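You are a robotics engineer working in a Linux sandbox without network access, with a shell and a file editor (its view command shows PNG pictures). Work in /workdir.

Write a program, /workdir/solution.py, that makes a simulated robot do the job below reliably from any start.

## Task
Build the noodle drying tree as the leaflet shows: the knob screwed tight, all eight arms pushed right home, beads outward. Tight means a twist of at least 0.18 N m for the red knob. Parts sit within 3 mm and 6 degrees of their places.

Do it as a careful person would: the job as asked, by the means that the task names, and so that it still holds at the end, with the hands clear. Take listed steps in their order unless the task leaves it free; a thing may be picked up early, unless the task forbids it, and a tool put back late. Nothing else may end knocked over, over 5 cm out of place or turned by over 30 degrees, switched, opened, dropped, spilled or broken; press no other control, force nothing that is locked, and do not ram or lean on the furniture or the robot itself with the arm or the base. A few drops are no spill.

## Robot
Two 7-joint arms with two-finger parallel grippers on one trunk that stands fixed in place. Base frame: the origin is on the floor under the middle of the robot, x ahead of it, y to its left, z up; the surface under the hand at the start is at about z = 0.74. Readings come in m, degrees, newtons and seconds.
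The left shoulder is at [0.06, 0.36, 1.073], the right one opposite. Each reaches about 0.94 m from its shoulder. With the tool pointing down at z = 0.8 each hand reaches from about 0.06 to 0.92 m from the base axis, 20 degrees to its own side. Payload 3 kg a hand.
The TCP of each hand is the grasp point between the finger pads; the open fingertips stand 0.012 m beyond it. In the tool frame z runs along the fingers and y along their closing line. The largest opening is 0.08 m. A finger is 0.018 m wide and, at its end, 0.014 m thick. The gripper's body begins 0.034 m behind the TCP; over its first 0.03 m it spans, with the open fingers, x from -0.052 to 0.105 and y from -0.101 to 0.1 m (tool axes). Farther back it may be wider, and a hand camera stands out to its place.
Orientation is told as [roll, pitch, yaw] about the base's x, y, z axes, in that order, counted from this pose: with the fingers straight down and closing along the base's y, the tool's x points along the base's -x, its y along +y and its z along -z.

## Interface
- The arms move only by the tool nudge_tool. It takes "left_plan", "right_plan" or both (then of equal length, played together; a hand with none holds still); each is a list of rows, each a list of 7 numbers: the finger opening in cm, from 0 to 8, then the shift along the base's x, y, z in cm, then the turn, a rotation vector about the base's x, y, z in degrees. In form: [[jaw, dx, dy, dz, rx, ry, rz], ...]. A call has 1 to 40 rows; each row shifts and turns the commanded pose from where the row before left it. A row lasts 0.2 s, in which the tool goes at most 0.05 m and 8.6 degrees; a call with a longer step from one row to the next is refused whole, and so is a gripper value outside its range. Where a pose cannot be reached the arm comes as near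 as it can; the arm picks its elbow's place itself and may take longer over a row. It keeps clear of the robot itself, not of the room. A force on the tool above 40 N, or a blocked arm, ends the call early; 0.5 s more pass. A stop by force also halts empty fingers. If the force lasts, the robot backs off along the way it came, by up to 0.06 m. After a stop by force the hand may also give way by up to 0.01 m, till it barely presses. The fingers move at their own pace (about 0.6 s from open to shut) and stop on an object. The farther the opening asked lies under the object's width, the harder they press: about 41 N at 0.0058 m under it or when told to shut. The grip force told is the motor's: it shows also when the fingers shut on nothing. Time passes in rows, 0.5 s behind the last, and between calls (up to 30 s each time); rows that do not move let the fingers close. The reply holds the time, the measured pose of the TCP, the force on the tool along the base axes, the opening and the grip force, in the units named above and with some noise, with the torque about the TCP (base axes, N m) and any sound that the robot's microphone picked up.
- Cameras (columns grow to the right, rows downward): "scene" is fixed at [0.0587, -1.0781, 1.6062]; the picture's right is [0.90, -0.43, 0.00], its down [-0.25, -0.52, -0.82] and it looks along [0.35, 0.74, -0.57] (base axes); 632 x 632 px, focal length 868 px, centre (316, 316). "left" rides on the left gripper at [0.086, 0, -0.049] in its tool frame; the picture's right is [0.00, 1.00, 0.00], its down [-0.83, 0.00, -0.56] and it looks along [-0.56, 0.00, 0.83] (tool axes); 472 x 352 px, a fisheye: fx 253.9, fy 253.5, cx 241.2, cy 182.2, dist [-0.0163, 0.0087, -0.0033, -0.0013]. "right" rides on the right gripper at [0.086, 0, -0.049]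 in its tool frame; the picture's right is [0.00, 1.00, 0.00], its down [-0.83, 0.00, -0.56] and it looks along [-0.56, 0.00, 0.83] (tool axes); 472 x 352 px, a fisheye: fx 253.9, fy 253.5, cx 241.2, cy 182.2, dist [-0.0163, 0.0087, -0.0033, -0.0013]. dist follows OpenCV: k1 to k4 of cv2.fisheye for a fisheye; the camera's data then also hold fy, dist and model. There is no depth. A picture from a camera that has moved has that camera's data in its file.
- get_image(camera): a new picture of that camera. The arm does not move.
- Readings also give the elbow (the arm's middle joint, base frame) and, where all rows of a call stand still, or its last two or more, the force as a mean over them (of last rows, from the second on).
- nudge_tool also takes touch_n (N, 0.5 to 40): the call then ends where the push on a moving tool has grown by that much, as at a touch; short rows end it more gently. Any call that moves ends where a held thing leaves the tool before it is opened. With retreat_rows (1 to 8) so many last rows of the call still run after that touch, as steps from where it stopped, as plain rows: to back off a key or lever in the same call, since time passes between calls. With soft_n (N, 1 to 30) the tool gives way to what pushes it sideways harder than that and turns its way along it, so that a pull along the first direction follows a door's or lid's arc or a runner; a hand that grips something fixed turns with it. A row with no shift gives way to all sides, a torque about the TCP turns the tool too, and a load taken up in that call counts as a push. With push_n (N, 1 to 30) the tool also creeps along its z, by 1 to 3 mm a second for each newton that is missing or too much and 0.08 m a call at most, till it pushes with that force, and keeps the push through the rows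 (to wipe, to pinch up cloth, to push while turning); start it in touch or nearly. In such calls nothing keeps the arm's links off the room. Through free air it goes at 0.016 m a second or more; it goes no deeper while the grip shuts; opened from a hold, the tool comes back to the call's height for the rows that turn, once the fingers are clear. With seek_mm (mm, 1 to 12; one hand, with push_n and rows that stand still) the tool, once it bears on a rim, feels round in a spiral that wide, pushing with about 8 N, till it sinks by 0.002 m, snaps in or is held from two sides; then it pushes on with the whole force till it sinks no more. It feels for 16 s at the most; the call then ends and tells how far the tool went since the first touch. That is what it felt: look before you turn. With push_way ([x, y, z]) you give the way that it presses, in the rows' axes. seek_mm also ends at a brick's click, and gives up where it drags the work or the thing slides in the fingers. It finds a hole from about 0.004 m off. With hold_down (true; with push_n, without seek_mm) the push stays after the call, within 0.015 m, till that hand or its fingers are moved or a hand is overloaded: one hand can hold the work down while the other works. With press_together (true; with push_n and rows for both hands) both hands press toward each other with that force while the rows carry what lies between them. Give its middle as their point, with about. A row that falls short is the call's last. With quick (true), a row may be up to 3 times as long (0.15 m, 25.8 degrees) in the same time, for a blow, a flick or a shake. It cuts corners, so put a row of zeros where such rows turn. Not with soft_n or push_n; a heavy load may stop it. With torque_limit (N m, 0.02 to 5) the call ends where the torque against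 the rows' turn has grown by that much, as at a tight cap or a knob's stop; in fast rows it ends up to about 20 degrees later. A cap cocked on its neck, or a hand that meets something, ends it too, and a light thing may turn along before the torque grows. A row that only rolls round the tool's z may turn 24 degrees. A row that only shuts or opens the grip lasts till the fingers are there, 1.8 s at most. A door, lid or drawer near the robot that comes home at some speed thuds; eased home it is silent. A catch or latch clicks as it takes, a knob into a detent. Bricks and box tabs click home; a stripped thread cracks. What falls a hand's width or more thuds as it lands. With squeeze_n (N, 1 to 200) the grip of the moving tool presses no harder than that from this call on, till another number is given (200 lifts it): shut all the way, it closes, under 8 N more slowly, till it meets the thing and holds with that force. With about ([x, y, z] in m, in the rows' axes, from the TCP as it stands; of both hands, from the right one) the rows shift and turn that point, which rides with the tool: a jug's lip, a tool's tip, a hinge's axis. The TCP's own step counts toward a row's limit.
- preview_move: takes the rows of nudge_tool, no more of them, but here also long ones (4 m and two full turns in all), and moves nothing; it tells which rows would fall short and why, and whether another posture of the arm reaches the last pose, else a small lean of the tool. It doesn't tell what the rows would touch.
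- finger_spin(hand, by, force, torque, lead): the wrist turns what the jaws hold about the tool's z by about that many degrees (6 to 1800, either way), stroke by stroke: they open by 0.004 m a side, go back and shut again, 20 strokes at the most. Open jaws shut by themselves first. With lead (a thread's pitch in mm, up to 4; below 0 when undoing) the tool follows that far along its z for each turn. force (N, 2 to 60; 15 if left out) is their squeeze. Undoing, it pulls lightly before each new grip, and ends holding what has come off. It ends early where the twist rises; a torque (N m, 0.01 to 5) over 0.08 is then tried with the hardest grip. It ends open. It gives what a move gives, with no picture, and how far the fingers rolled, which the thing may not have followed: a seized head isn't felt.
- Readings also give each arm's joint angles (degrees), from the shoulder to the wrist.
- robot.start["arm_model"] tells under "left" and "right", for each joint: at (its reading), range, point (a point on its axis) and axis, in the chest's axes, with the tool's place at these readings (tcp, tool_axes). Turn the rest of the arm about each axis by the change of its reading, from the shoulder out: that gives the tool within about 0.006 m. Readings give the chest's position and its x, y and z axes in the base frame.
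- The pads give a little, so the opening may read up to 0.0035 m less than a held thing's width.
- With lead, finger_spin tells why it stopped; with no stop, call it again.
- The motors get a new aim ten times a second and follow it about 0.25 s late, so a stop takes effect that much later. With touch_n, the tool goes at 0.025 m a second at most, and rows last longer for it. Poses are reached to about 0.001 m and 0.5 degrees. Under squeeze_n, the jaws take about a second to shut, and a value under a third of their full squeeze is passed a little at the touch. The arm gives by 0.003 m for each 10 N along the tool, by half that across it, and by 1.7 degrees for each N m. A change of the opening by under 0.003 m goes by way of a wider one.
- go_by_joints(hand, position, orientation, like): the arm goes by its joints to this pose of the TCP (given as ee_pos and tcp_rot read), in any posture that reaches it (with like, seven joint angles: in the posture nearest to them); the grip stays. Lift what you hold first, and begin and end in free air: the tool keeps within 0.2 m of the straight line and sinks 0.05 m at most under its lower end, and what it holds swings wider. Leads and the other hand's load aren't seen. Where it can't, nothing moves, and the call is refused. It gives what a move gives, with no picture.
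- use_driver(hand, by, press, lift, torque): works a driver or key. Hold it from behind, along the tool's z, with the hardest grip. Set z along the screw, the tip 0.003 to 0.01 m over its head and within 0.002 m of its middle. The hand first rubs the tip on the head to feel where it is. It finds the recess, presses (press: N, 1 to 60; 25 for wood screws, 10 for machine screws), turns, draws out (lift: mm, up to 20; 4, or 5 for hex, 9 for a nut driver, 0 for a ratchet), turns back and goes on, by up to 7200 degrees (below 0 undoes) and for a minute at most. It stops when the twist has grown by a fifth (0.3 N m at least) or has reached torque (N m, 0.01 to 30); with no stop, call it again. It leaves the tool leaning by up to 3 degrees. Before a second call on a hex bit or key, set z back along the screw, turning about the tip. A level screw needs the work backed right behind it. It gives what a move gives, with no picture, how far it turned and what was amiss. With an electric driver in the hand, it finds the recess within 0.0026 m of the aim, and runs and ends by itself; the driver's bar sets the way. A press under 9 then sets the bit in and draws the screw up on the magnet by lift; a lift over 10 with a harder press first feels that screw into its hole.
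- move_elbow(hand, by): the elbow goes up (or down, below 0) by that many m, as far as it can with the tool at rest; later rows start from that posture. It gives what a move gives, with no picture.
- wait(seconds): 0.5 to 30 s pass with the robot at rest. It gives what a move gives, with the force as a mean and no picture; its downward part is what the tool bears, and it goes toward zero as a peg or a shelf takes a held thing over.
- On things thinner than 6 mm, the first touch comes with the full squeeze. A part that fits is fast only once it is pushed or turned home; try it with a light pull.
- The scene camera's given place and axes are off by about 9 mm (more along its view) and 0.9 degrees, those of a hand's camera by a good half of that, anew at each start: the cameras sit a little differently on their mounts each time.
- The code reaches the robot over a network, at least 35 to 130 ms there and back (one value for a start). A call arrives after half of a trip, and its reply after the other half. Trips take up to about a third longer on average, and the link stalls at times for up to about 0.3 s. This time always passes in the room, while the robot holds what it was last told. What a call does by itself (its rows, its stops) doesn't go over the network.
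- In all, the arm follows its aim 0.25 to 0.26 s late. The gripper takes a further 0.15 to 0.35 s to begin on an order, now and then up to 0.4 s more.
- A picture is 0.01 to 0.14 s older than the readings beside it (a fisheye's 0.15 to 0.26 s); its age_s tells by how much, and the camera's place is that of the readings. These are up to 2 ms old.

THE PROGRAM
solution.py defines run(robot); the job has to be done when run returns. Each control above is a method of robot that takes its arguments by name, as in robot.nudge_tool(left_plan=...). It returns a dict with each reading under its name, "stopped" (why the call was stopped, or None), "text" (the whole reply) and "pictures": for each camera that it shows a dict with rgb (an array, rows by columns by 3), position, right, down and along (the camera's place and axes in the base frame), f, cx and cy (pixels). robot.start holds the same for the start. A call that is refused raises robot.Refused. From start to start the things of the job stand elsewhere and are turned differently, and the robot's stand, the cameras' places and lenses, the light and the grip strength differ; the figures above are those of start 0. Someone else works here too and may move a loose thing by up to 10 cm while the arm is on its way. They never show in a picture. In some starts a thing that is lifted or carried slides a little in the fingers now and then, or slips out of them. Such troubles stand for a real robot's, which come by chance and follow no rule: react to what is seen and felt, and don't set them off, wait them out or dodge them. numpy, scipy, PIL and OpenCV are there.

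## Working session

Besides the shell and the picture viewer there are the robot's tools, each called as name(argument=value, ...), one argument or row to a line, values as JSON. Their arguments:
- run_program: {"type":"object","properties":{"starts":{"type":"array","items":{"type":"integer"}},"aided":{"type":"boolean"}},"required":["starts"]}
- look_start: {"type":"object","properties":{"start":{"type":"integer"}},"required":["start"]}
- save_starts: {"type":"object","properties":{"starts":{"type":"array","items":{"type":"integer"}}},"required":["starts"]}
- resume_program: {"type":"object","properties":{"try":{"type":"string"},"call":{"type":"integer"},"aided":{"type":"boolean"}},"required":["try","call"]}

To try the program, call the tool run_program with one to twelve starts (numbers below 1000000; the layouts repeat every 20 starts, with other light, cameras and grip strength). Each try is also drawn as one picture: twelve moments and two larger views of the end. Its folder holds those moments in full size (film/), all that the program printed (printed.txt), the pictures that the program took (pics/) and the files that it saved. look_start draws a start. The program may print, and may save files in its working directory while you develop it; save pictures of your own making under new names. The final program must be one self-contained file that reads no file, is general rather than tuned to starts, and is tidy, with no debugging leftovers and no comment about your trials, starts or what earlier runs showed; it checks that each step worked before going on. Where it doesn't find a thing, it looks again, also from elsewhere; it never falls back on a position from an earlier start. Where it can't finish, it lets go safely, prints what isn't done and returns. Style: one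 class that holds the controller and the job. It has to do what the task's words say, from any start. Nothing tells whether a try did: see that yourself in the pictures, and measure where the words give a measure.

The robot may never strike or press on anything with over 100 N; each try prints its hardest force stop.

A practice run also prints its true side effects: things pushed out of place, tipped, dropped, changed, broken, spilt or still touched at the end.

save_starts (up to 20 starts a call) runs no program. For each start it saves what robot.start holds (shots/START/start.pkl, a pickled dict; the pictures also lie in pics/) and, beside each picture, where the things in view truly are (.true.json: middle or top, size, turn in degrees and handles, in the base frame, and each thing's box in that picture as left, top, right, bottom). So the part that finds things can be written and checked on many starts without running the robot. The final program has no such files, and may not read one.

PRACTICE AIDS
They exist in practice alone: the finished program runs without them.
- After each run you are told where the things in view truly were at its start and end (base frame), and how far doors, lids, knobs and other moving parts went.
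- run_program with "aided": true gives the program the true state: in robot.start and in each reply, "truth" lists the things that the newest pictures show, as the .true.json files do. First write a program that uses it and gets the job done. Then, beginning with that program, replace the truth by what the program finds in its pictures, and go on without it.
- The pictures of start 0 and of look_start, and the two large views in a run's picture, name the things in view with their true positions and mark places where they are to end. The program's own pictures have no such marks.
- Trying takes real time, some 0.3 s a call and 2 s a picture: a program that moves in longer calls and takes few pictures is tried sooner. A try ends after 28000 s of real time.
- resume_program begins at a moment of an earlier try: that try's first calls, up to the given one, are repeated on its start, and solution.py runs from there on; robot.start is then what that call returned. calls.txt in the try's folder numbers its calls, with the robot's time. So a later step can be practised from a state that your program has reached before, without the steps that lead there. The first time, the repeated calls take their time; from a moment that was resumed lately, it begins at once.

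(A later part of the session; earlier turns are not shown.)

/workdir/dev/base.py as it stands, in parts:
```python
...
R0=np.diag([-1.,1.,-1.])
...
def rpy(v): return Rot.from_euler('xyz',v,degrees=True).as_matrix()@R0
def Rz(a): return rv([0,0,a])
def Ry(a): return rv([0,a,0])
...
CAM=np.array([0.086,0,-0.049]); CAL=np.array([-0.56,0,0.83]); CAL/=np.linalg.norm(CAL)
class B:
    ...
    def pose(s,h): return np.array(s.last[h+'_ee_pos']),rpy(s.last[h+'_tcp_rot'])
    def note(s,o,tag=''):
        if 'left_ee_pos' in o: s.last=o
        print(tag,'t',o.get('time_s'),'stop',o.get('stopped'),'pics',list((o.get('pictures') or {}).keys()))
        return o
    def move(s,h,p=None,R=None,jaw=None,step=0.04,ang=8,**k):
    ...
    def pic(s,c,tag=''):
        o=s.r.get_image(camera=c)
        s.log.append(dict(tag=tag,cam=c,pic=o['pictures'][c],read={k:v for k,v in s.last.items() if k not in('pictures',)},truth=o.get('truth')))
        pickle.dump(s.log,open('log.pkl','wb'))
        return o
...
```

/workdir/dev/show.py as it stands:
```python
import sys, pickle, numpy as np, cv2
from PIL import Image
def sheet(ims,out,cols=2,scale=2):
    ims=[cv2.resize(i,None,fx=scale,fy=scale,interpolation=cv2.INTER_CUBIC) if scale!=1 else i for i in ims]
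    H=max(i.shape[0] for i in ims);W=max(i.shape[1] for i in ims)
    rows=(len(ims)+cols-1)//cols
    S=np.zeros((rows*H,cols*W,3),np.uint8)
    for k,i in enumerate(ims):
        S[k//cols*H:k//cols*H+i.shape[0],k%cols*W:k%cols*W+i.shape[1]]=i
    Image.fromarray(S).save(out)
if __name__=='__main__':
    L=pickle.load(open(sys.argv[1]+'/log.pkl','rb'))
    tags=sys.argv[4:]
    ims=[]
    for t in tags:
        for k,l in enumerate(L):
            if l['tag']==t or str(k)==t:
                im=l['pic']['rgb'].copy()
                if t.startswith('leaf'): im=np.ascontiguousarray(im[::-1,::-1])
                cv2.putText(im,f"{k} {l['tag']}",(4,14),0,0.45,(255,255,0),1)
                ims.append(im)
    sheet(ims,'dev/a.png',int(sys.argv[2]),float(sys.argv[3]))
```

View /workdir/dev/a.png

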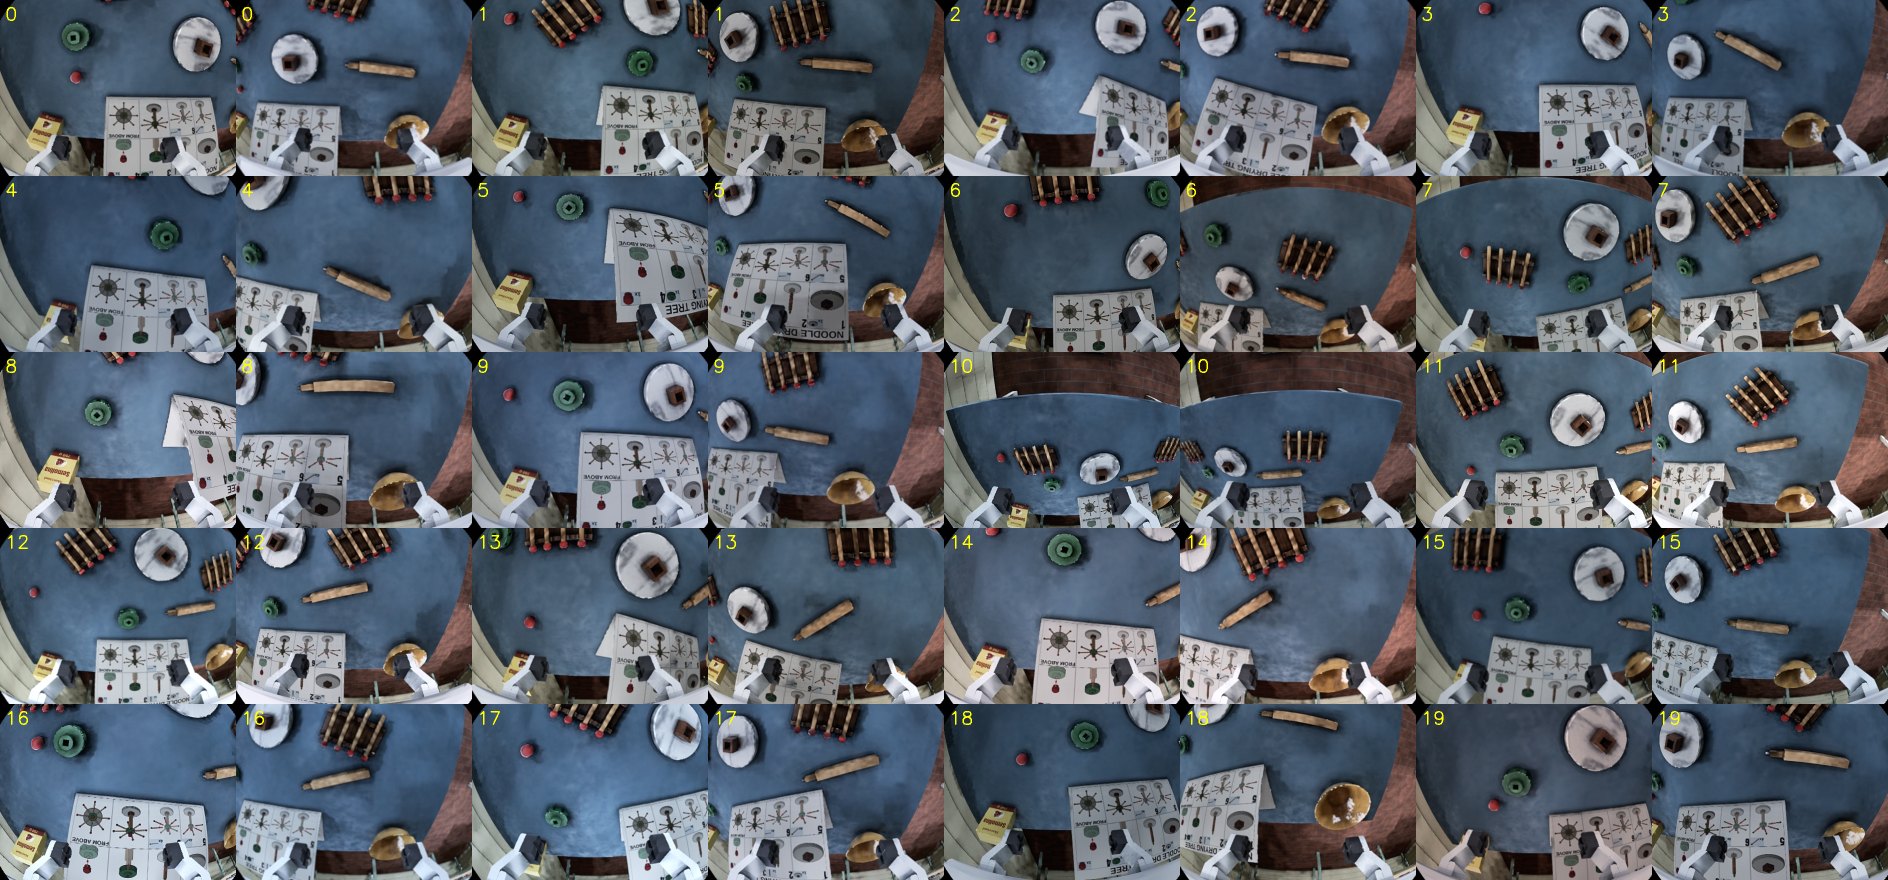

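```bash
cd /workdir; cat > dev/cam.py <<'E'
import numpy as np, cv2, pickle
from scipy.spatial.transform import Rotation as Rot
from base import *
class Cam:
    def __init__(s,pic,off=np.zeros(6)):
        s.rgb=pic['rgb']; s.pic=pic
        A=np.stack([pic['right'],pic['down'],pic['along']],1).astype(float)
        u,_,v=np.linalg.svd(A); s.A0=u@v; s.c0=np.array(pic['position'],float)
        s.f=np.array([pic['f'],pic.get('fy',pic['f'])]); s.pp=np.array([pic['cx'],pic['cy']]); s.k=pic.get('dist')
        s.set(off)
    def set(s,off):
        s.c=s.c0+s.A0@off[:3]; s.A=s.A0@Rot.from_rotvec(off[3:6]).as_matrix(); return s
    def proj(s,P):
        q=(np.asarray(P,float)-s.c)@s.A
        if s.k is None: return q[...,:2]/q[...,2:]*s.f+s.pp
        r=np.linalg.norm(q[...,:2],axis=-1)+1e-12; t=np.arctan2(r,q[...,2]); t2=t*t
        td=t*(1+t2*(s.k[0]+t2*(s.k[1]+t2*(s.k[2]+t2*s.k[3]))))
        return q[...,:2]*(td/r)[...,None]*s.f+s.pp
    def ray(s,uv):
        m=(np.asarray(uv,float)-s.pp)/s.f
        if s.k is None: d=np.concatenate([m,np.ones_like(m[...,:1])],-1); d/=np.linalg.norm(d,axis=-1,keepdims=True); return d@s.A.T
        td=np.linalg.norm(m,axis=-1)+1e-12; t=td.copy()
        for _ in range(6):
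            t2=t*t; t=td/(1+t2*(s.k[0]+t2*(s.k[1]+t2*(s.k[2]+t2*s.k[3]))))
        return np.concatenate([m*(np.sin(t)/td)[...,None],np.cos(t)[...,None]],-1)@s.A.T
    def hit(s,uv,z):
        d=s.ray(uv); return s.c+d*((z-s.c[2])/d[...,2])[...,None]
    def ortho(s,o,ex,ey,w,h,res):
        X,Y=np.meshgrid((np.arange(int(w/res))+.5)*res-w/2,(np.arange(int(h/res))+.5)*res-h/2)
        uv=s.proj(np.array(o)+X[...,None]*np.array(ex)+Y[...,None]*np.array(ey)).astype(np.float32)
        return cv2.remap(s.rgb,uv[...,0],uv[...,1],cv2.INTER_CUBIC)
E
cat > dev/t1.py <<'E'
import sys; sys.path.insert(0,'dev')
from cam import *
from scipy.optimize import least_squares
L=pickle.load(open('runs/002_start0/log.pkl','rb'))
# relation of given camera pose to the reading
for l in L[:15]:
    h=l['cam']; c=Cam(l['pic']); p=np.array(l['read'][h+'_ee_pos']); R=rpy(l['read'][h+'_tcp_rot'])
    print(l['tag'],np.round(R.T@(c.c-p)*1000,1),np.round((R.T@c.A).T.ravel(),4))
# SIFT bundle on leaflet views etc.
sift=cv2.SIFT_create(contrastThreshold=0.02)
F=[]
for l in L[:13]:
    g=cv2.resize(cv2.cvtColor(l['pic']['rgb'],cv2.COLOR_RGB2GRAY),None,fx=2,fy=2,interpolation=cv2.INTER_CUBIC)
    k,d=sift.detectAndCompute(g,None); F.append((np.array([(np.array(x.pt)+.5)/2-.5-0.125 for x in k]),d)); print(len(k),end=' ')
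C=[Cam(l['pic']) for l in L[:13]]
M=[]
bf=cv2.BFMatcher()
for i in range(13):
  for j in range(i):
    m=[a for a,b in bf.knnMatch(F[i][1],F[j][1],k=2) if a.distance<.7*b.distance]
    a=np.array([F[i][0][x.queryIdx] for x in m]); b=np.array([F[j][0][x.trainIdx] for x in m])
    if len(a)==0: continue
    ok=np.linalg.norm(a-b,axis=1)>3
    M.append((i,j,a[ok],b[ok]))
def res(x):
    out=[]
    for c in C: c.set(x)
    for i,j,a,b in M:
        da,db=C[i].ray(a),C[j].ray(b); t=C[j].c-C[i].c; t/=np.linalg.norm(t)
        e=np.cross(da,db)@t
        out.append(e/np.sqrt((np.cross(da,t)**2).sum(1)+(np.cross(db,t)**2).sum(1))*254)
    return np.concatenate(out)
r=res(np.zeros(6)); print(len(r),np.median(abs(r)))
s=least_squares(res,np.zeros(6),loss='cauchy',f_scale=.3,x_scale=1e-3); r=s.fun
print(s.x[:3]*1000,np.degrees(s.x[3:]),np.median(abs(r)),(abs(r)<1).sum())
print(np.sqrt(np.diag(np.linalg.inv(s.jac.T@s.jac)))*.3*1000)
np.save('dev/off0r.npy',s.x)
E
python3 dev/t1.py
```

```text
leaf1 [ 85.1   0.1 -48.4] [-2.100e-03  1.000e+00  7.000e-04 -8.274e-01 -1.400e-03 -5.616e-01
 -5.616e-01 -1.800e-03  8.274e-01]
leaf2 [ 85.    0.3 -48.7] [ 7.000e-04  1.000e+00  6.000e-04 -8.270e-01  9.000e-04 -5.622e-01
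 -5.622e-01 -1.000e-04  8.270e-01]
leaf3 [ 85.3   0.6 -48.6] [ 1.100e-03  1.000e+00  1.700e-03 -8.277e-01  1.800e-03 -5.612e-01
 -5.612e-01 -8.000e-04  8.277e-01]
leaf4 [ 84.9   0.  -48.8] [-0.001   1.      0.0035 -0.8276  0.0012 -0.5613 -0.5613 -0.0034  0.8276]
foot [ 84.9   0.1 -48.9] [-2.000e-04  1.000e+00  5.000e-04 -8.275e-01  1.000e-04 -5.615e-01
 -5.615e-01 -6.000e-04  8.275e-01]
foot2 [ 85.4  -0.3 -50.1] [-1.700e-03  1.000e+00  9.000e-04 -8.271e-01 -9.000e-04 -5.620e-01
 -5.620e-01 -1.800e-03  8.271e-01]
hub [ 84.7  -0.5 -49. ] [-0.0025  1.      0.0016 -0.8278 -0.0011 -0.561  -0.561  -0.0027  0.8278]
hub2 [ 85.1   0.5 -49.5] [-1.200e-03  1.000e+00  1.100e-03 -8.271e-01 -4.000e-04 -5.621e-01
 -5.621e-01 -1.600e-03  8.271e-01]
hub3 [ 85.1   0.4 -48.6] [ 0.      1.      0.0023 -0.827   0.0013 -0.5622 -0.5622 -0.0018  0.827 ]
knob [ 85.    0.5 -48.3] [-1.000e-04  1.000e+00  3.300e-03 -8.273e-01  1.800e-03 -5.617e-01
 -5.617e-01 -2.800e-03  8.273e-01]
knob2 [ 85.    0.2 -48.9] [-1.900e-03  1.000e+00  2.600e-03 -8.275e-01 -1.000e-04 -5.615e-01
 -5.615e-01 -3.200e-03  8.275e-01]
rest [ 85.4   0.  -49.3] [-1.300e-03  1.000e+00  2.200e-03 -8.272e-01  1.000e-04 -5.619e-01
 -5.619e-01 -2.500e-03  8.272e-01]
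rest2 [ 85.8   0.9 -48.9] [ 2.000e-04  1.000e+00  2.000e-03 -8.263e-01  1.300e-03 -5.632e-01
 -5.632e-01 -1.500e-03  8.263e-01]
post [ 87.    0.3 -48.8] [-2.300e-03  1.000e+00  2.400e-03 -8.264e-01 -5.000e-04 -5.630e-01
 -5.630e-01 -3.300e-03  8.264e-01]
post2 [ 87.3   0.4 -48.8] [-1.800e-03  1.000e+00  2.100e-03 -8.268e-01 -3.000e-04 -5.625e-01
 -5.625e-01 -2.700e-03  8.268e-01]
2161 1859 1515 1355 656 467 627 465 1394 1271 541 839 815 2112 13.20645249152013
[ 8.66048108 -9.41033768  1.10078611] [-0.16690955 -0.24812829  0.12328361] 12.961492993655535 631
[0.37081552 0.44606914 0.45792159 0.64551266 0.73011666 0.24045099]
```

```bash
cd /workdir; cat > dev/e2.py <<'E'
def run(robot):
    b=B(robot)
    b.move('left',[0.5,0.3,1.05])
    tgt=np.array([0.5,-0.3,0.95])
    p0=b.pose('right')[0]
    b.move('right',tgt)
    for i in range(4):
        o=b.note(robot.wait(seconds=0.5)); print((b.pose('right')[0]-tgt)*1000,o['right_tcp_rot'],o['right_contact_force'],o['right_wrist_torque'])
    print(o['text'])
    for i in range(3):
        o=b.note(robot.nudge_tool(right_plan=[[8,0,0,4.5,0,0,0]]*2)); print((b.pose('right')[0]-tgt)*1000,o['right_tcp_rot'])
        o=b.note(robot.nudge_tool(right_plan=[[8,0,0,-4.5,0,0,0]]*2)); print((b.pose('right')[0]-tgt)*1000,o['right_tcp_rot'])
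    o=b.note(robot.wait(seconds=1)); print((b.pose('right')[0]-tgt)*1000,o['right_tcp_rot'])
    for i in range(4):
        o=b.note(robot.nudge_tool(right_plan=[[8,0.02,0,0,0,0,0.2]])); print((b.pose('right')[0]-tgt)*1000,o['right_tcp_rot'])
    o=robot.preview_move(right_plan=[[8,0,0,0,0,0,170],[8,20,20,0,0,0,0],[8,50,0,0,0,0,0]]); print(o)
    o=robot.preview_move(right_plan=[[8,0,0,0,0,0,-170]]); print(o)
    def look(h,t,R,d,tag):
        c=np.array(t)-R@CAL*d
        b.move(h,c-R@CAM,R); b.note(robot.wait(seconds=1)); b.pic(h,tag)
    hub=[0.52,-0.394,0.76]
    for a in (0,-60,60,120,180):
        look('right',hub,Rz(a)@R0,0.14,'hub')
    b.move('right',[0.5,-0.3,0.95],Rz(90)@R0)
    look('right',hub,Rz(22)@Ry(30)@R0,0.14,'hub')
    look('right',hub,Rz(0)@Ry(-25)@R0,0.15,'hub')
    b.move('right',[0.55,-0.3,0.95],R0)
    for a in (0,90):
        look('right',[0.644,-0.41,0.757],Rz(a)@Ry(-10)@R0,0.13,'knob')
    b.move('right',[0.55,-0.2,0.95],R0)
    for a in (0,60,120):
        look('right',[0.531,-0.043,0.79],Rz(a)@Ry(10)@R0,0.15,'foot')
    b.move('right',[0.45,-0.3,0.95],Rz(90)@R0)
    for a in (116,26):
        look('right',[0.351,-0.278,0.76],Rz(a)@Ry(10)@R0,0.15,'rest')
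    b.move('right',[0.5,-0.3,1.0],R0)
    for a in (-96,-6,60):
        look('left',[0.568,0.242,0.75],Rz(a)@Ry(10)@R0,0.17,'post')
    look('left',[0.556,0.14,0.75],Rz(-6)@R0,0.11,'post')
    look('left',[0.58,0.35,0.75],Rz(-45)@R0,0.11,'post')
    b.move('left',[0.5,0.2,0.95],R0)
    for a in (0,-60,-120):
        look('left',[0.531,-0.043,0.79],Rz(a)@Ry(10)@R0,0.15,'foot')
E
cat dev/base.py dev/e2.py > solution.py
```

```text
(no output)
```

run_program(
  starts=[0],
  aided=true,
)

```text
start 0: the program ran to its end; ended at 118 s after 91 calls; force stops 0; side effects: none; picture: runs/003_start0/film.png
truly, at the start (base frame, m): marble foot middle [0.531, -0.043, 0.767], turned 174.0 degrees; square post middle [0.568, 0.242, 0.752], turned 84.0 degrees; green hub middle [0.52, -0.394, 0.759], turned 91.0 degrees; drying arm middle [0.359, 0.17, 0.763], turned -111.0 degrees; drying arm middle [0.344, 0.133, 0.763], turned -111.0 degrees; drying arm middle [0.331, 0.097, 0.763], turned -111.0 degrees; drying arm middle [0.317, 0.062, 0.763], turned -111.0 degrees; drying arm middle [0.32, -0.229, 0.763], turned -64.0 degrees; drying arm middle [0.338, -0.265, 0.763], turned -64.0 degrees; drying arm middle [0.354, -0.299, 0.763], turned -64.0 degrees; drying arm middle [0.37, -0.331, 0.763], turned -64.0 degrees; red knob middle [0.644, -0.41, 0.757], turned -47.0 degrees; notched rest middle [0.343, 0.114, 0.751], turned -111.0 degrees; notched rest middle [0.351, -0.278, 0.751], turned -64.0 degrees; leaflet middle [0.827, -0.114, 0.873], turned -91.0 degrees
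truly, at the end (base frame, m): marble foot middle [0.531, -0.043, 0.767], turned 174.0 degrees; square post middle [0.568, 0.242, 0.752], turned 84.0 degrees; green hub middle [0.52, -0.394, 0.759], turned 91.0 degrees; drying arm middle [0.359, 0.17, 0.763], turned -111.0 degrees; drying arm middle [0.344, 0.133, 0.763], turned -111.0 degrees; drying arm middle [0.331, 0.097, 0.763], turned -111.0 degrees; drying arm middle [0.317, 0.062, 0.763], turned -111.0 degrees; drying arm middle [0.32, -0.229, 0.763], turned -64.0 degrees; drying arm middle [0.338, -0.265, 0.763], turned -64.0 degrees; drying arm middle [0.354, -0.299, 0.763], turned -64.0 degrees; drying arm middle [0.37, -0.331, 0.763], turned -64.0 degrees; red knob middle [0.644, -0.41, 0.757], turned -47.0 degrees; notched rest middle [0.343, 0.114, 0.751], turned -111.0 degrees; notched rest middle [0.351, -0.278, 0.751], turned -64.0 degrees; leaflet middle [0.827, -0.114, 0.873], turned -91.0 degrees
 0.0801 [-11.7, 40.6, 52.3, 110.1, -41.0, 60.8, 2.0]
 t 68.3 stop None pics []
move right t 70.6 stop None pics []
   err [-0.1 -0.3  0.8] [ 0.  -0.   0.2] F [-0.8, 0.1, -0.2] w 0.0801 [-18.8, 40.7, 59.8, 118.2, -57.0, 56.3, -45.4]
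 t 72.1 stop None pics []
move right t 74.3 stop None pics []
   err [-0.1  2.1 -0.9] [ 0.  -0.4  0.2] F [-0.8, 0.9, 1.0] w 0.0801 [-104.2, 38.4, 110.1, 152.3, -46.8, 53.2, -47.1]
move right t 76.0 stop None pics []
   err [-0.8 -4.   1. ] [-0.09 -0.04 -0.2 ] F [0.0, 0.2, 0.2] w 0.0801 [-106.3, 12.3, 115.6, 169.6, -59.6, 24.3, -49.5]
 t 77.6 stop None pics []
move right t 80.6 stop None pics []
   err [-0.6  1.6 -0. ] [ 0.13 -0.05 -0.12] F [-0.7, -0.7, -0.2] w 0.0801 [-101.2, 5.6, 114.8, 164.2, -14.6, 28.7, 1.7]
 t 82.1 stop None pics []
move right t 84.0 stop None pics []
   err [ 2.2  0.4 -1.2] [-0.1  0.2 -0.3] F [0.2, 0.8, -0.4] w 0.0801 [-116.1, 20.2, 124.6, 142.4, -21.3, 51.7, 24.2]
move left t 87.1 stop None pics []
   err [ 3.3 -1.   0.7] [-0.19  0.12 -0.08] F [-0.8, -0.7, 0.4] w 0.0801 [14.9, 19.4, 0.3, 130.4, -18.0, 33.2, -65.6]
 t 88.7 stop None pics []
move left t 91.7 stop None pics []
   err [-1.5 -0.1 -0.2] [ 0.14  0.39 -0.02] F [0.4, -0.9, -0.4] w 0.0801 [19.8, 22.3, -6.9, 124.1, 5.5, 44.2, 2.8]
 t 93.3 stop None pics []
move left t 95.7 stop None pics []
   err [ 1.1 -0.3 -0.2] [-0.23 -0.21  0.05] F [0.2, -0.1, 0.5] w 0.0801 [25.0, 20.4, -13.8, 129.3, 24.8, 36.4, 51.2]
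 t 97.3 stop None pics []
move left t 99.7 stop None pics []
   err [ 0.3 -1.5  1.3] [ 0.2  -0.02  0.3 ] F [0.2, 0.7, 0.4] w 0.0801 [28.5, 30.3, -4.8, 122.6, 4.8, 27.3, 14.3]
 t 101.3 stop None pics []
move left t 102.9 stop None pics []
   err [-1.2  0.3 -0.3] [-0.28  0.   -0.5 ] F [-0.4, 1.1, 0.1] w 0.0801 [0.4, 27.2, 2.2, 128.9, -1.7, 23.9, -41.5]
 t 104.5 stop None pics []
move left t 106.3 stop None pics []
   err [ 1.6 -1.  -1. ] [ 0.3 -0.2  0. ] F [0.1, -0.1, -0.6] w 0.0801 [17.8, -2.6, 2.3, 141.7, -0.4, 40.8, 20.4]
move left t 108.2 stop None pics []
   err [-2.1  1.4 -0.2] [-0.   0.5  0.1] F [-0.4, -0.9, 0.7] w 0.0801 [31.2, 33.3, 7.8, 101.9, 2.8, 53.3, 36.4]
 t 109.8 stop None pics []
move left t 112.0 stop None pics []
   err [ 1.8 -1.7  0.8] [ 0.14 -0.04 -0.52] F [0.2, 0.0, 0.0] w 0.0801 [29.3, 35.7, 14.4, 98.2, -13.9, 57.5, -10.2]
 t 113.6 stop None pics []
move left t 115.8 stop None pics []
   err [-0.2 -0.1  0.1] [-0.05 -0.09 -0.02] F [-0.5, 0.0, 0.0] w 0.0801 [23.9, 31.8, 21.6, 107.9, -28.8, 48.0, -56.8]
 t 117.4 stop None pics []
```

```bash
cd /workdir; d=$(ls -d runs/* | tail -1); echo $d; cut -c1-900 $d/printed.txt | grep -v "^ t \|^left_\|^chest" | head -42
```

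```text
runs/003_start0
move left t 1.4 stop None pics []
   err [-1.6  0.4 -0.1] [-0.2  0.  -0.1] F [-0.2, -0.6, 0.3] w 0.0801 [11.3, -16.7, -3.5, 140.1, -1.0, 56.5, 8.4]
move right t 2.5 stop None pics []
   err [-0.1 -1.3  0. ] [ 0.  -0.1  0. ] F [-0.3, -0.2, -0.1] w 0.0801 [3.8, -6.9, 3.9, 146.5, 0.8, 40.2, 7.1]
[ 0.2 -1.2  0.4] [0.0, 0.0, 0.0] [0.3, -0.4, 1.1] [0.01, 0.0, 0.03]
[ 0.2 -1.2  0.4] [0.0, 0.0, 0.0] [0.1, 0.2, -1.1] [0.02, -0.01, 0.02]
[ 0.2 -1.2  0.4] [0.0, 0.0, 0.0] [-0.7, 0.2, 0.1] [0.0, -0.02, 0.01]
[ 0.2 -1.2  0.4] [0.0, 0.0, 0.0] [-1.0, -0.1, -0.2] [-0.01, 0.01, 0.01]
time_s: 6.7
right_ee_pos: [0.5002, -0.3012, 0.9504]
right_tcp_rot: [0.0, 0.0, 0.0]
right_contact_force: [-1.0, -0.1, -0.2]
right_mean force: [0.16, 0.22, -0.01]
right_wrist_torque: [-0.01, 0.01, 0.01]
right_grip_width: 0.0801
right_gripper_force: 0.1
right_joint angles: [3.8, -6.8, 3.9, 146.4, 0.7, 40.4, 7.1]
right_elbow: [0.1015, -0.3533, 1.3989]
[ 0.2  0.8 88.7] [0.0, -0.1, 0.0]
[ 0.2 -1.5  0.9] [0.0, 0.0, 0.0]
[ 1.2  0.  91. ] [0.0, -0.1, 0.0]
[-0.9 -1.4  1.6] [0.0, 0.1, 0.0]
[-1.3  1.  90.3] [0.0, -0.1, 0.0]
[0.5 0.7 0.8] [0.0, 0.0, 0.0]
[0.4 0.4 0.3] [0.0, 0.0, 0.0]
[0.4 0.4 0.3] [0.0, 0.0, 0.0]
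[0.4 0.4 0.3] [0.0, 0.0, 0.5]
[0.4 0.4 0.3] [0.0, 0.0, 0.5]
[1.4 0.  0.4] [0.0, 0.0, 0.5]
{'stopped': None, 'text': 'right hand would fall short: row 3 (row 3: the arm is stretched; short by 0.384 m and 0.0 degrees; no clear posture reaches the last pose from here)', 'right hand would fall short': 'row 3 (row 3: the arm is stretched; short by 0.384 m and 0.0 degrees; no clear posture reaches the last pose from here)', 'truth': [{'name': 'marble foot', 'centre': [0.531, -0.043, 0.767], 'size': [0.17, 0.17, 0.055], 'yaw': 174.0, 'tilt': 0, 'foot_top_z': [0.74, 0.795]}, {'name': 'square post', 'centre': [0.568, 0.242, 0.752], 'size': [0.024, 0.024, 0.231], 'yaw': 84.0, 'tilt': 90, 'foot_top_z': [0.74, 0.764]}, {'name': 'green hub', 'centre': [0.52, -0.394, 0.759], 'size': [0.076, 0.076, 0.038], 'yaw': 91.0, 'tilt': 0, 'foot_top_z': [0.74, 0.778]}, {'name': 'drying arm', 'centre': [0.359, 0.17, 0.763], 'size': [0.017, 0.017, 0.138], 'yaw': -111.0, 'tilt': 90, 'foot_top_z': [0.753
{'stopped': None, 'text': 'right hand would fall short: row 1 (row 1: joint 2, 7 at its end (1 is at the shoulder); short by 0.001 m and 6.0 degrees; another posture of the arm reaches the last pose)', 'right hand would fall short': 'row 1 (row 1: joint 2, 7 at its end (1 is at the shoulder); short by 0.001 m and 6.0 degrees; another posture of the arm reaches the last pose)', 'truth': [{'name': 'marble foot', 'centre': [0.531, -0.043, 0.767], 'size': [0.17, 0.17, 0.055], 'yaw': 174.0, 'tilt': 0, 'foot_top_z': [0.74, 0.795]}, {'name': 'square post', 'centre': [0.568, 0.242, 0.752], 'size': [0.024, 0.024, 0.231], 'yaw': 84.0, 'tilt': 90, 'foot_top_z': [0.74, 0.764]}, {'name': 'green hub', 'centre': [0.52, -0.394, 0.759], 'size': [0.076, 0.076, 0.038], 'yaw': 91.0, 'tilt': 0, 'foot_top_z': [0.74, 0.778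]}, {'name': 'drying arm', 'centre': [0.359, 0.17, 0.763], 'size': [0.017, 0.017, 0.138],
move right t 18.6 stop None pics []
   err [-0.4  0.6  0.6] [0.1 0.1 0.5] F [-0.2, -0.2, 1.4] w 0.0801 [-3.0, 14.5, -1.0, 143.1, 0.9, 22.5, -5.3]
move right t 22.4 stop None pics []
   err [-0.2 -0.1 -1. ] [ 0.06 -0.31 -0.2 ] F [-0.5, -0.6, -0.8] w 0.0801 [7.4, 14.6, -11.2, 143.9, 7.8, 21.7, 49.5]
move right t 27.8 stop None pics []
   err [ 0.3 -1.1  0.8] [-0.32 -0.16  0.  ] F [-0.9, 0.0, 0.3] w 0.0801 [-12.9, 14.1, 8.5, 144.0, -6.4, 22.0, -58.7]
move right t 31.6 stop None pics []
   err [-1.3 -0.5  0.2] [0.21 0.24 0.2 ] F [-0.7, -0.1, 0.1] w 0.0801 [-24.7, 14.0, 19.2, 145.3, -11.7, 22.1, -115.4]
move right t 35.5 stop None pics []
   err [ 0.5  0.1 -1.1] [-0.1 -0.1  0.4] F [-0.4, -0.5, -0.6] w 0.0801 [-36.4, 15.3, 28.9, 145.4, -19.9, 22.2, -170.3]
move right t 40.0 stop None pics []
```

```bash
cd /workdir; python3 - <<'E'
import sys; sys.path.insert(0,'dev')
from show import *
from cam import *
L=pickle.load(open('runs/003_start0/log.pkl','rb'))
print([(i,l['tag'],l['cam'][0]) for i,l in enumerate(L)])
for l in L[::3]:
    h=l['cam']; c=Cam(l['pic']); p=np.array(l['read'][h+'_ee_pos']); R=rpy(l['read'][h+'_tcp_rot'])
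    print(l['tag'],np.round(R.T@(c.c-p)*1000,1),np.round((R.T@c.A).T.ravel(),4))
ims=[]
for i,box in ((6,(161,112,160,130)),(7,(161,112,160,130)),(12,(380,90,90,73)),(17,(150,120,160,130)),(18,(161,112,160,130)),(13,(200,0,120,97))):
    x,y,w,h=box
    ims.append(cv2.resize(L[i]['pic']['rgb'][y:y+h,x:x+w],(640,520),interpolation=cv2.INTER_NEAREST))
sheet(ims,'dev/a.png',3,1)
print(L[17]['pic']['rgb'][182,225:250].T)
E
```

```text
[(0, 'hub', 'r'), (1, 'hub', 'r'), (2, 'hub', 'r'), (3, 'hub', 'r'), (4, 'hub', 'r'), (5, 'hub', 'r'), (6, 'hub', 'r'), (7, 'knob', 'r'), (8, 'knob', 'r'), (9, 'foot', 'r'), (10, 'foot', 'r'), (11, 'foot', 'r'), (12, 'rest', 'r'), (13, 'rest', 'r'), (14, 'post', 'l'), (15, 'post', 'l'), (16, 'post', 'l'), (17, 'post', 'l'), (18, 'post', 'l'), (19, 'foot', 'l'), (20, 'foot', 'l'), (21, 'foot', 'l')]
hub [ 85.    0.3 -49. ] [-1.000e-03  1.000e+00  2.200e-03 -8.274e-01  4.000e-04 -5.617e-01
 -5.617e-01 -2.400e-03  8.274e-01]
hub [ 86.3  -1.  -49. ] [-6.000e-04  1.000e+00 -1.300e-03 -8.275e-01 -1.200e-03 -5.614e-01
 -5.614e-01  8.000e-04  8.275e-01]
hub [ 84.9   0.1 -48.2] [-5.000e-04  1.000e+00  2.900e-03 -8.277e-01  1.200e-03 -5.612e-01
 -5.612e-01 -2.700e-03  8.277e-01]
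foot [ 85.    0.3 -49.2] [-0.0022  1.      0.0011 -0.8273 -0.0012 -0.5617 -0.5617 -0.0022  0.8273]
rest [ 86.3  -0.7 -49.4] [-1.500e-03  1.000e+00 -1.100e-03 -8.282e-01 -1.900e-03 -5.605e-01
 -5.605e-01  1.000e-04  8.282e-01]
post [ 87.    0.3 -48.8] [-1.800e-03  1.000e+00  1.300e-03 -8.272e-01 -8.000e-04 -5.619e-01
 -5.619e-01 -2.100e-03  8.272e-01]
post [ 86.8  -0.7 -49.1] [-9.000e-04  1.000e+00  2.500e-03 -8.267e-01  6.000e-04 -5.627e-01
 -5.627e-01 -2.500e-03  8.267e-01]
foot [ 85.7  -0.9 -49.3] [-1.500e-03  1.000e+00 -6.000e-04 -8.258e-01 -1.600e-03 -5.639e-01
 -5.639e-01 -3.000e-04  8.258e-01]
[[ 19  19  20  20  41  76 106 115 114 116 116 116 116 117 119 120 118 122
  124 127 128 129 130 130 129]
 [ 18  19  19  17  33  62  88  93  91  92  92  92  92  93  95  97  95  98
  100 103 104 105 106 105 105]
 [ 21  22  22  19  30  54  74  75  71  72  72  73  73  74  76  77  76  78
   80  83  85  85  85  85  85]]
```

View /workdir/dev/a.png

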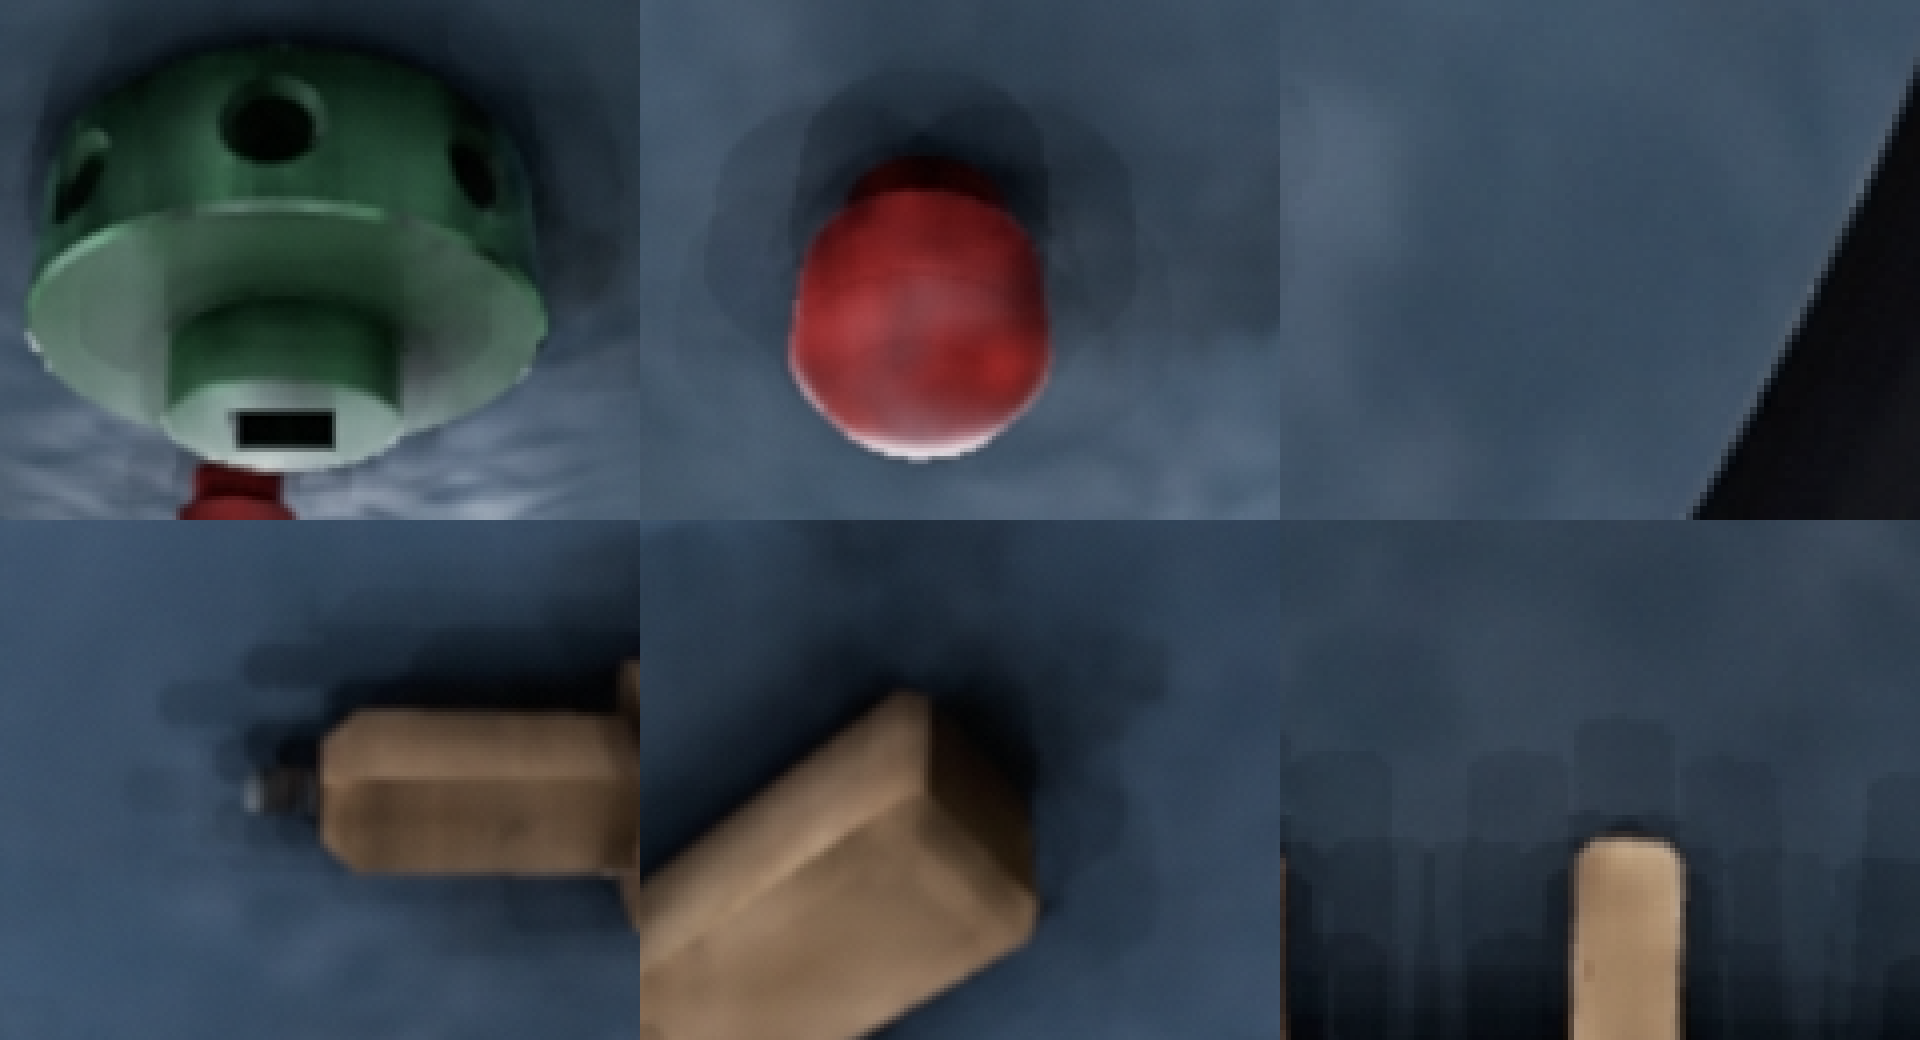

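```bash
cd /workdir; cat > dev/t2.py <<'E'
import sys; sys.path.insert(0,'dev')
from cam import *
from scipy.optimize import least_squares
L=pickle.load(open('runs/003_start0/log.pkl','rb'))
for h in ('right','left'):
    D=[(Cam(l['pic']),np.array(l['read'][h+'_ee_pos']),rpy(l['read'][h+'_tcp_rot'])) for l in L if l['cam']==h]
    A0=np.array([[0,1,0],[-.8274,0,-.5616],[-.5616,0,.8274]]).T
    def res(x):
        o=[]
        for c,p,R in D:
            Rb=Rot.from_rotvec(x[9:12]).as_matrix()
            o+=list((p+Rb@R@(CAM+x[:3])+x[3:6]-c.c)*1000)
            o+=list(Rot.from_matrix(Rb@R@Rot.from_rotvec(x[6:9]).as_matrix()@A0@c.A.T).as_rotvec(degrees=True))
        return np.array(o)
    s=least_squares(res,np.zeros(12),x_scale=1e-3); print(h,np.round(s.x[:6]*1000,2),np.round(np.degrees(s.x[6:]),3)); print(np.round(s.fun.reshape(-1,6),2))
E
python3 dev/t2.py
```

```text
right [-0.08  0.13  0.19  0.99  0.08  0.27] [-0.01   0.004  0.094 -0.078 -0.035  0.04 ]
[[ 0.04 -0.13  0.03  0.06 -0.03  0.01]
 [ 0.13  0.03 -0.19  0.04 -0.06 -0.02]
 [ 0.1  -0.06  0.06  0.02 -0.04  0.04]
 [-0.14 -0.08  0.26 -0.04 -0.09 -0.02]
 [-0.1  -0.19 -0.22  0.04 -0.16 -0.03]
 [-0.02 -0.06  0.25 -0.04 -0.06 -0.  ]
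 [-0.2   0.02  0.31  0.11 -0.06  0.06]
 [-0.02  0.21 -0.14  0.09 -0.01  0.01]
 [ 0.06  0.03  0.15  0.01 -0.02 -0.01]
 [-0.06 -0.02  0.01  0.   -0.02  0.06]
 [ 0.08 -0.   -0.04  0.03 -0.06 -0.05]
 [ 0.13  0.16 -0.06  0.03 -0.08 -0.  ]
 [ 0.13  0.06 -0.26  0.01 -0.05  0.04]
 [-0.12  0.01 -0.17  0.05  0.02  0.04]]
left [ 0.06  0.05 -0.66 -0.94  0.26 -0.39] [ 0.015 -0.018  0.154 -0.078 -0.027  0.075]
[[-0.1  -0.18 -0.24  0.05 -0.02  0.02]
 [ 0.08 -0.13  0.24 -0.03 -0.03  0.02]
 [-0.11  0.12 -0.04 -0.03 -0.11 -0.06]
 [ 0.16 -0.07  0.01 -0.01 -0.02  0.01]
 [-0.02  0.23  0.05  0.05 -0.08 -0.03]
 [-0.27 -0.26  0.02  0.03 -0.09 -0.  ]
 [ 0.32  0.15 -0.02  0.05  0.01  0.04]
 [-0.07  0.14 -0.02  0.08 -0.04  0.02]]
```

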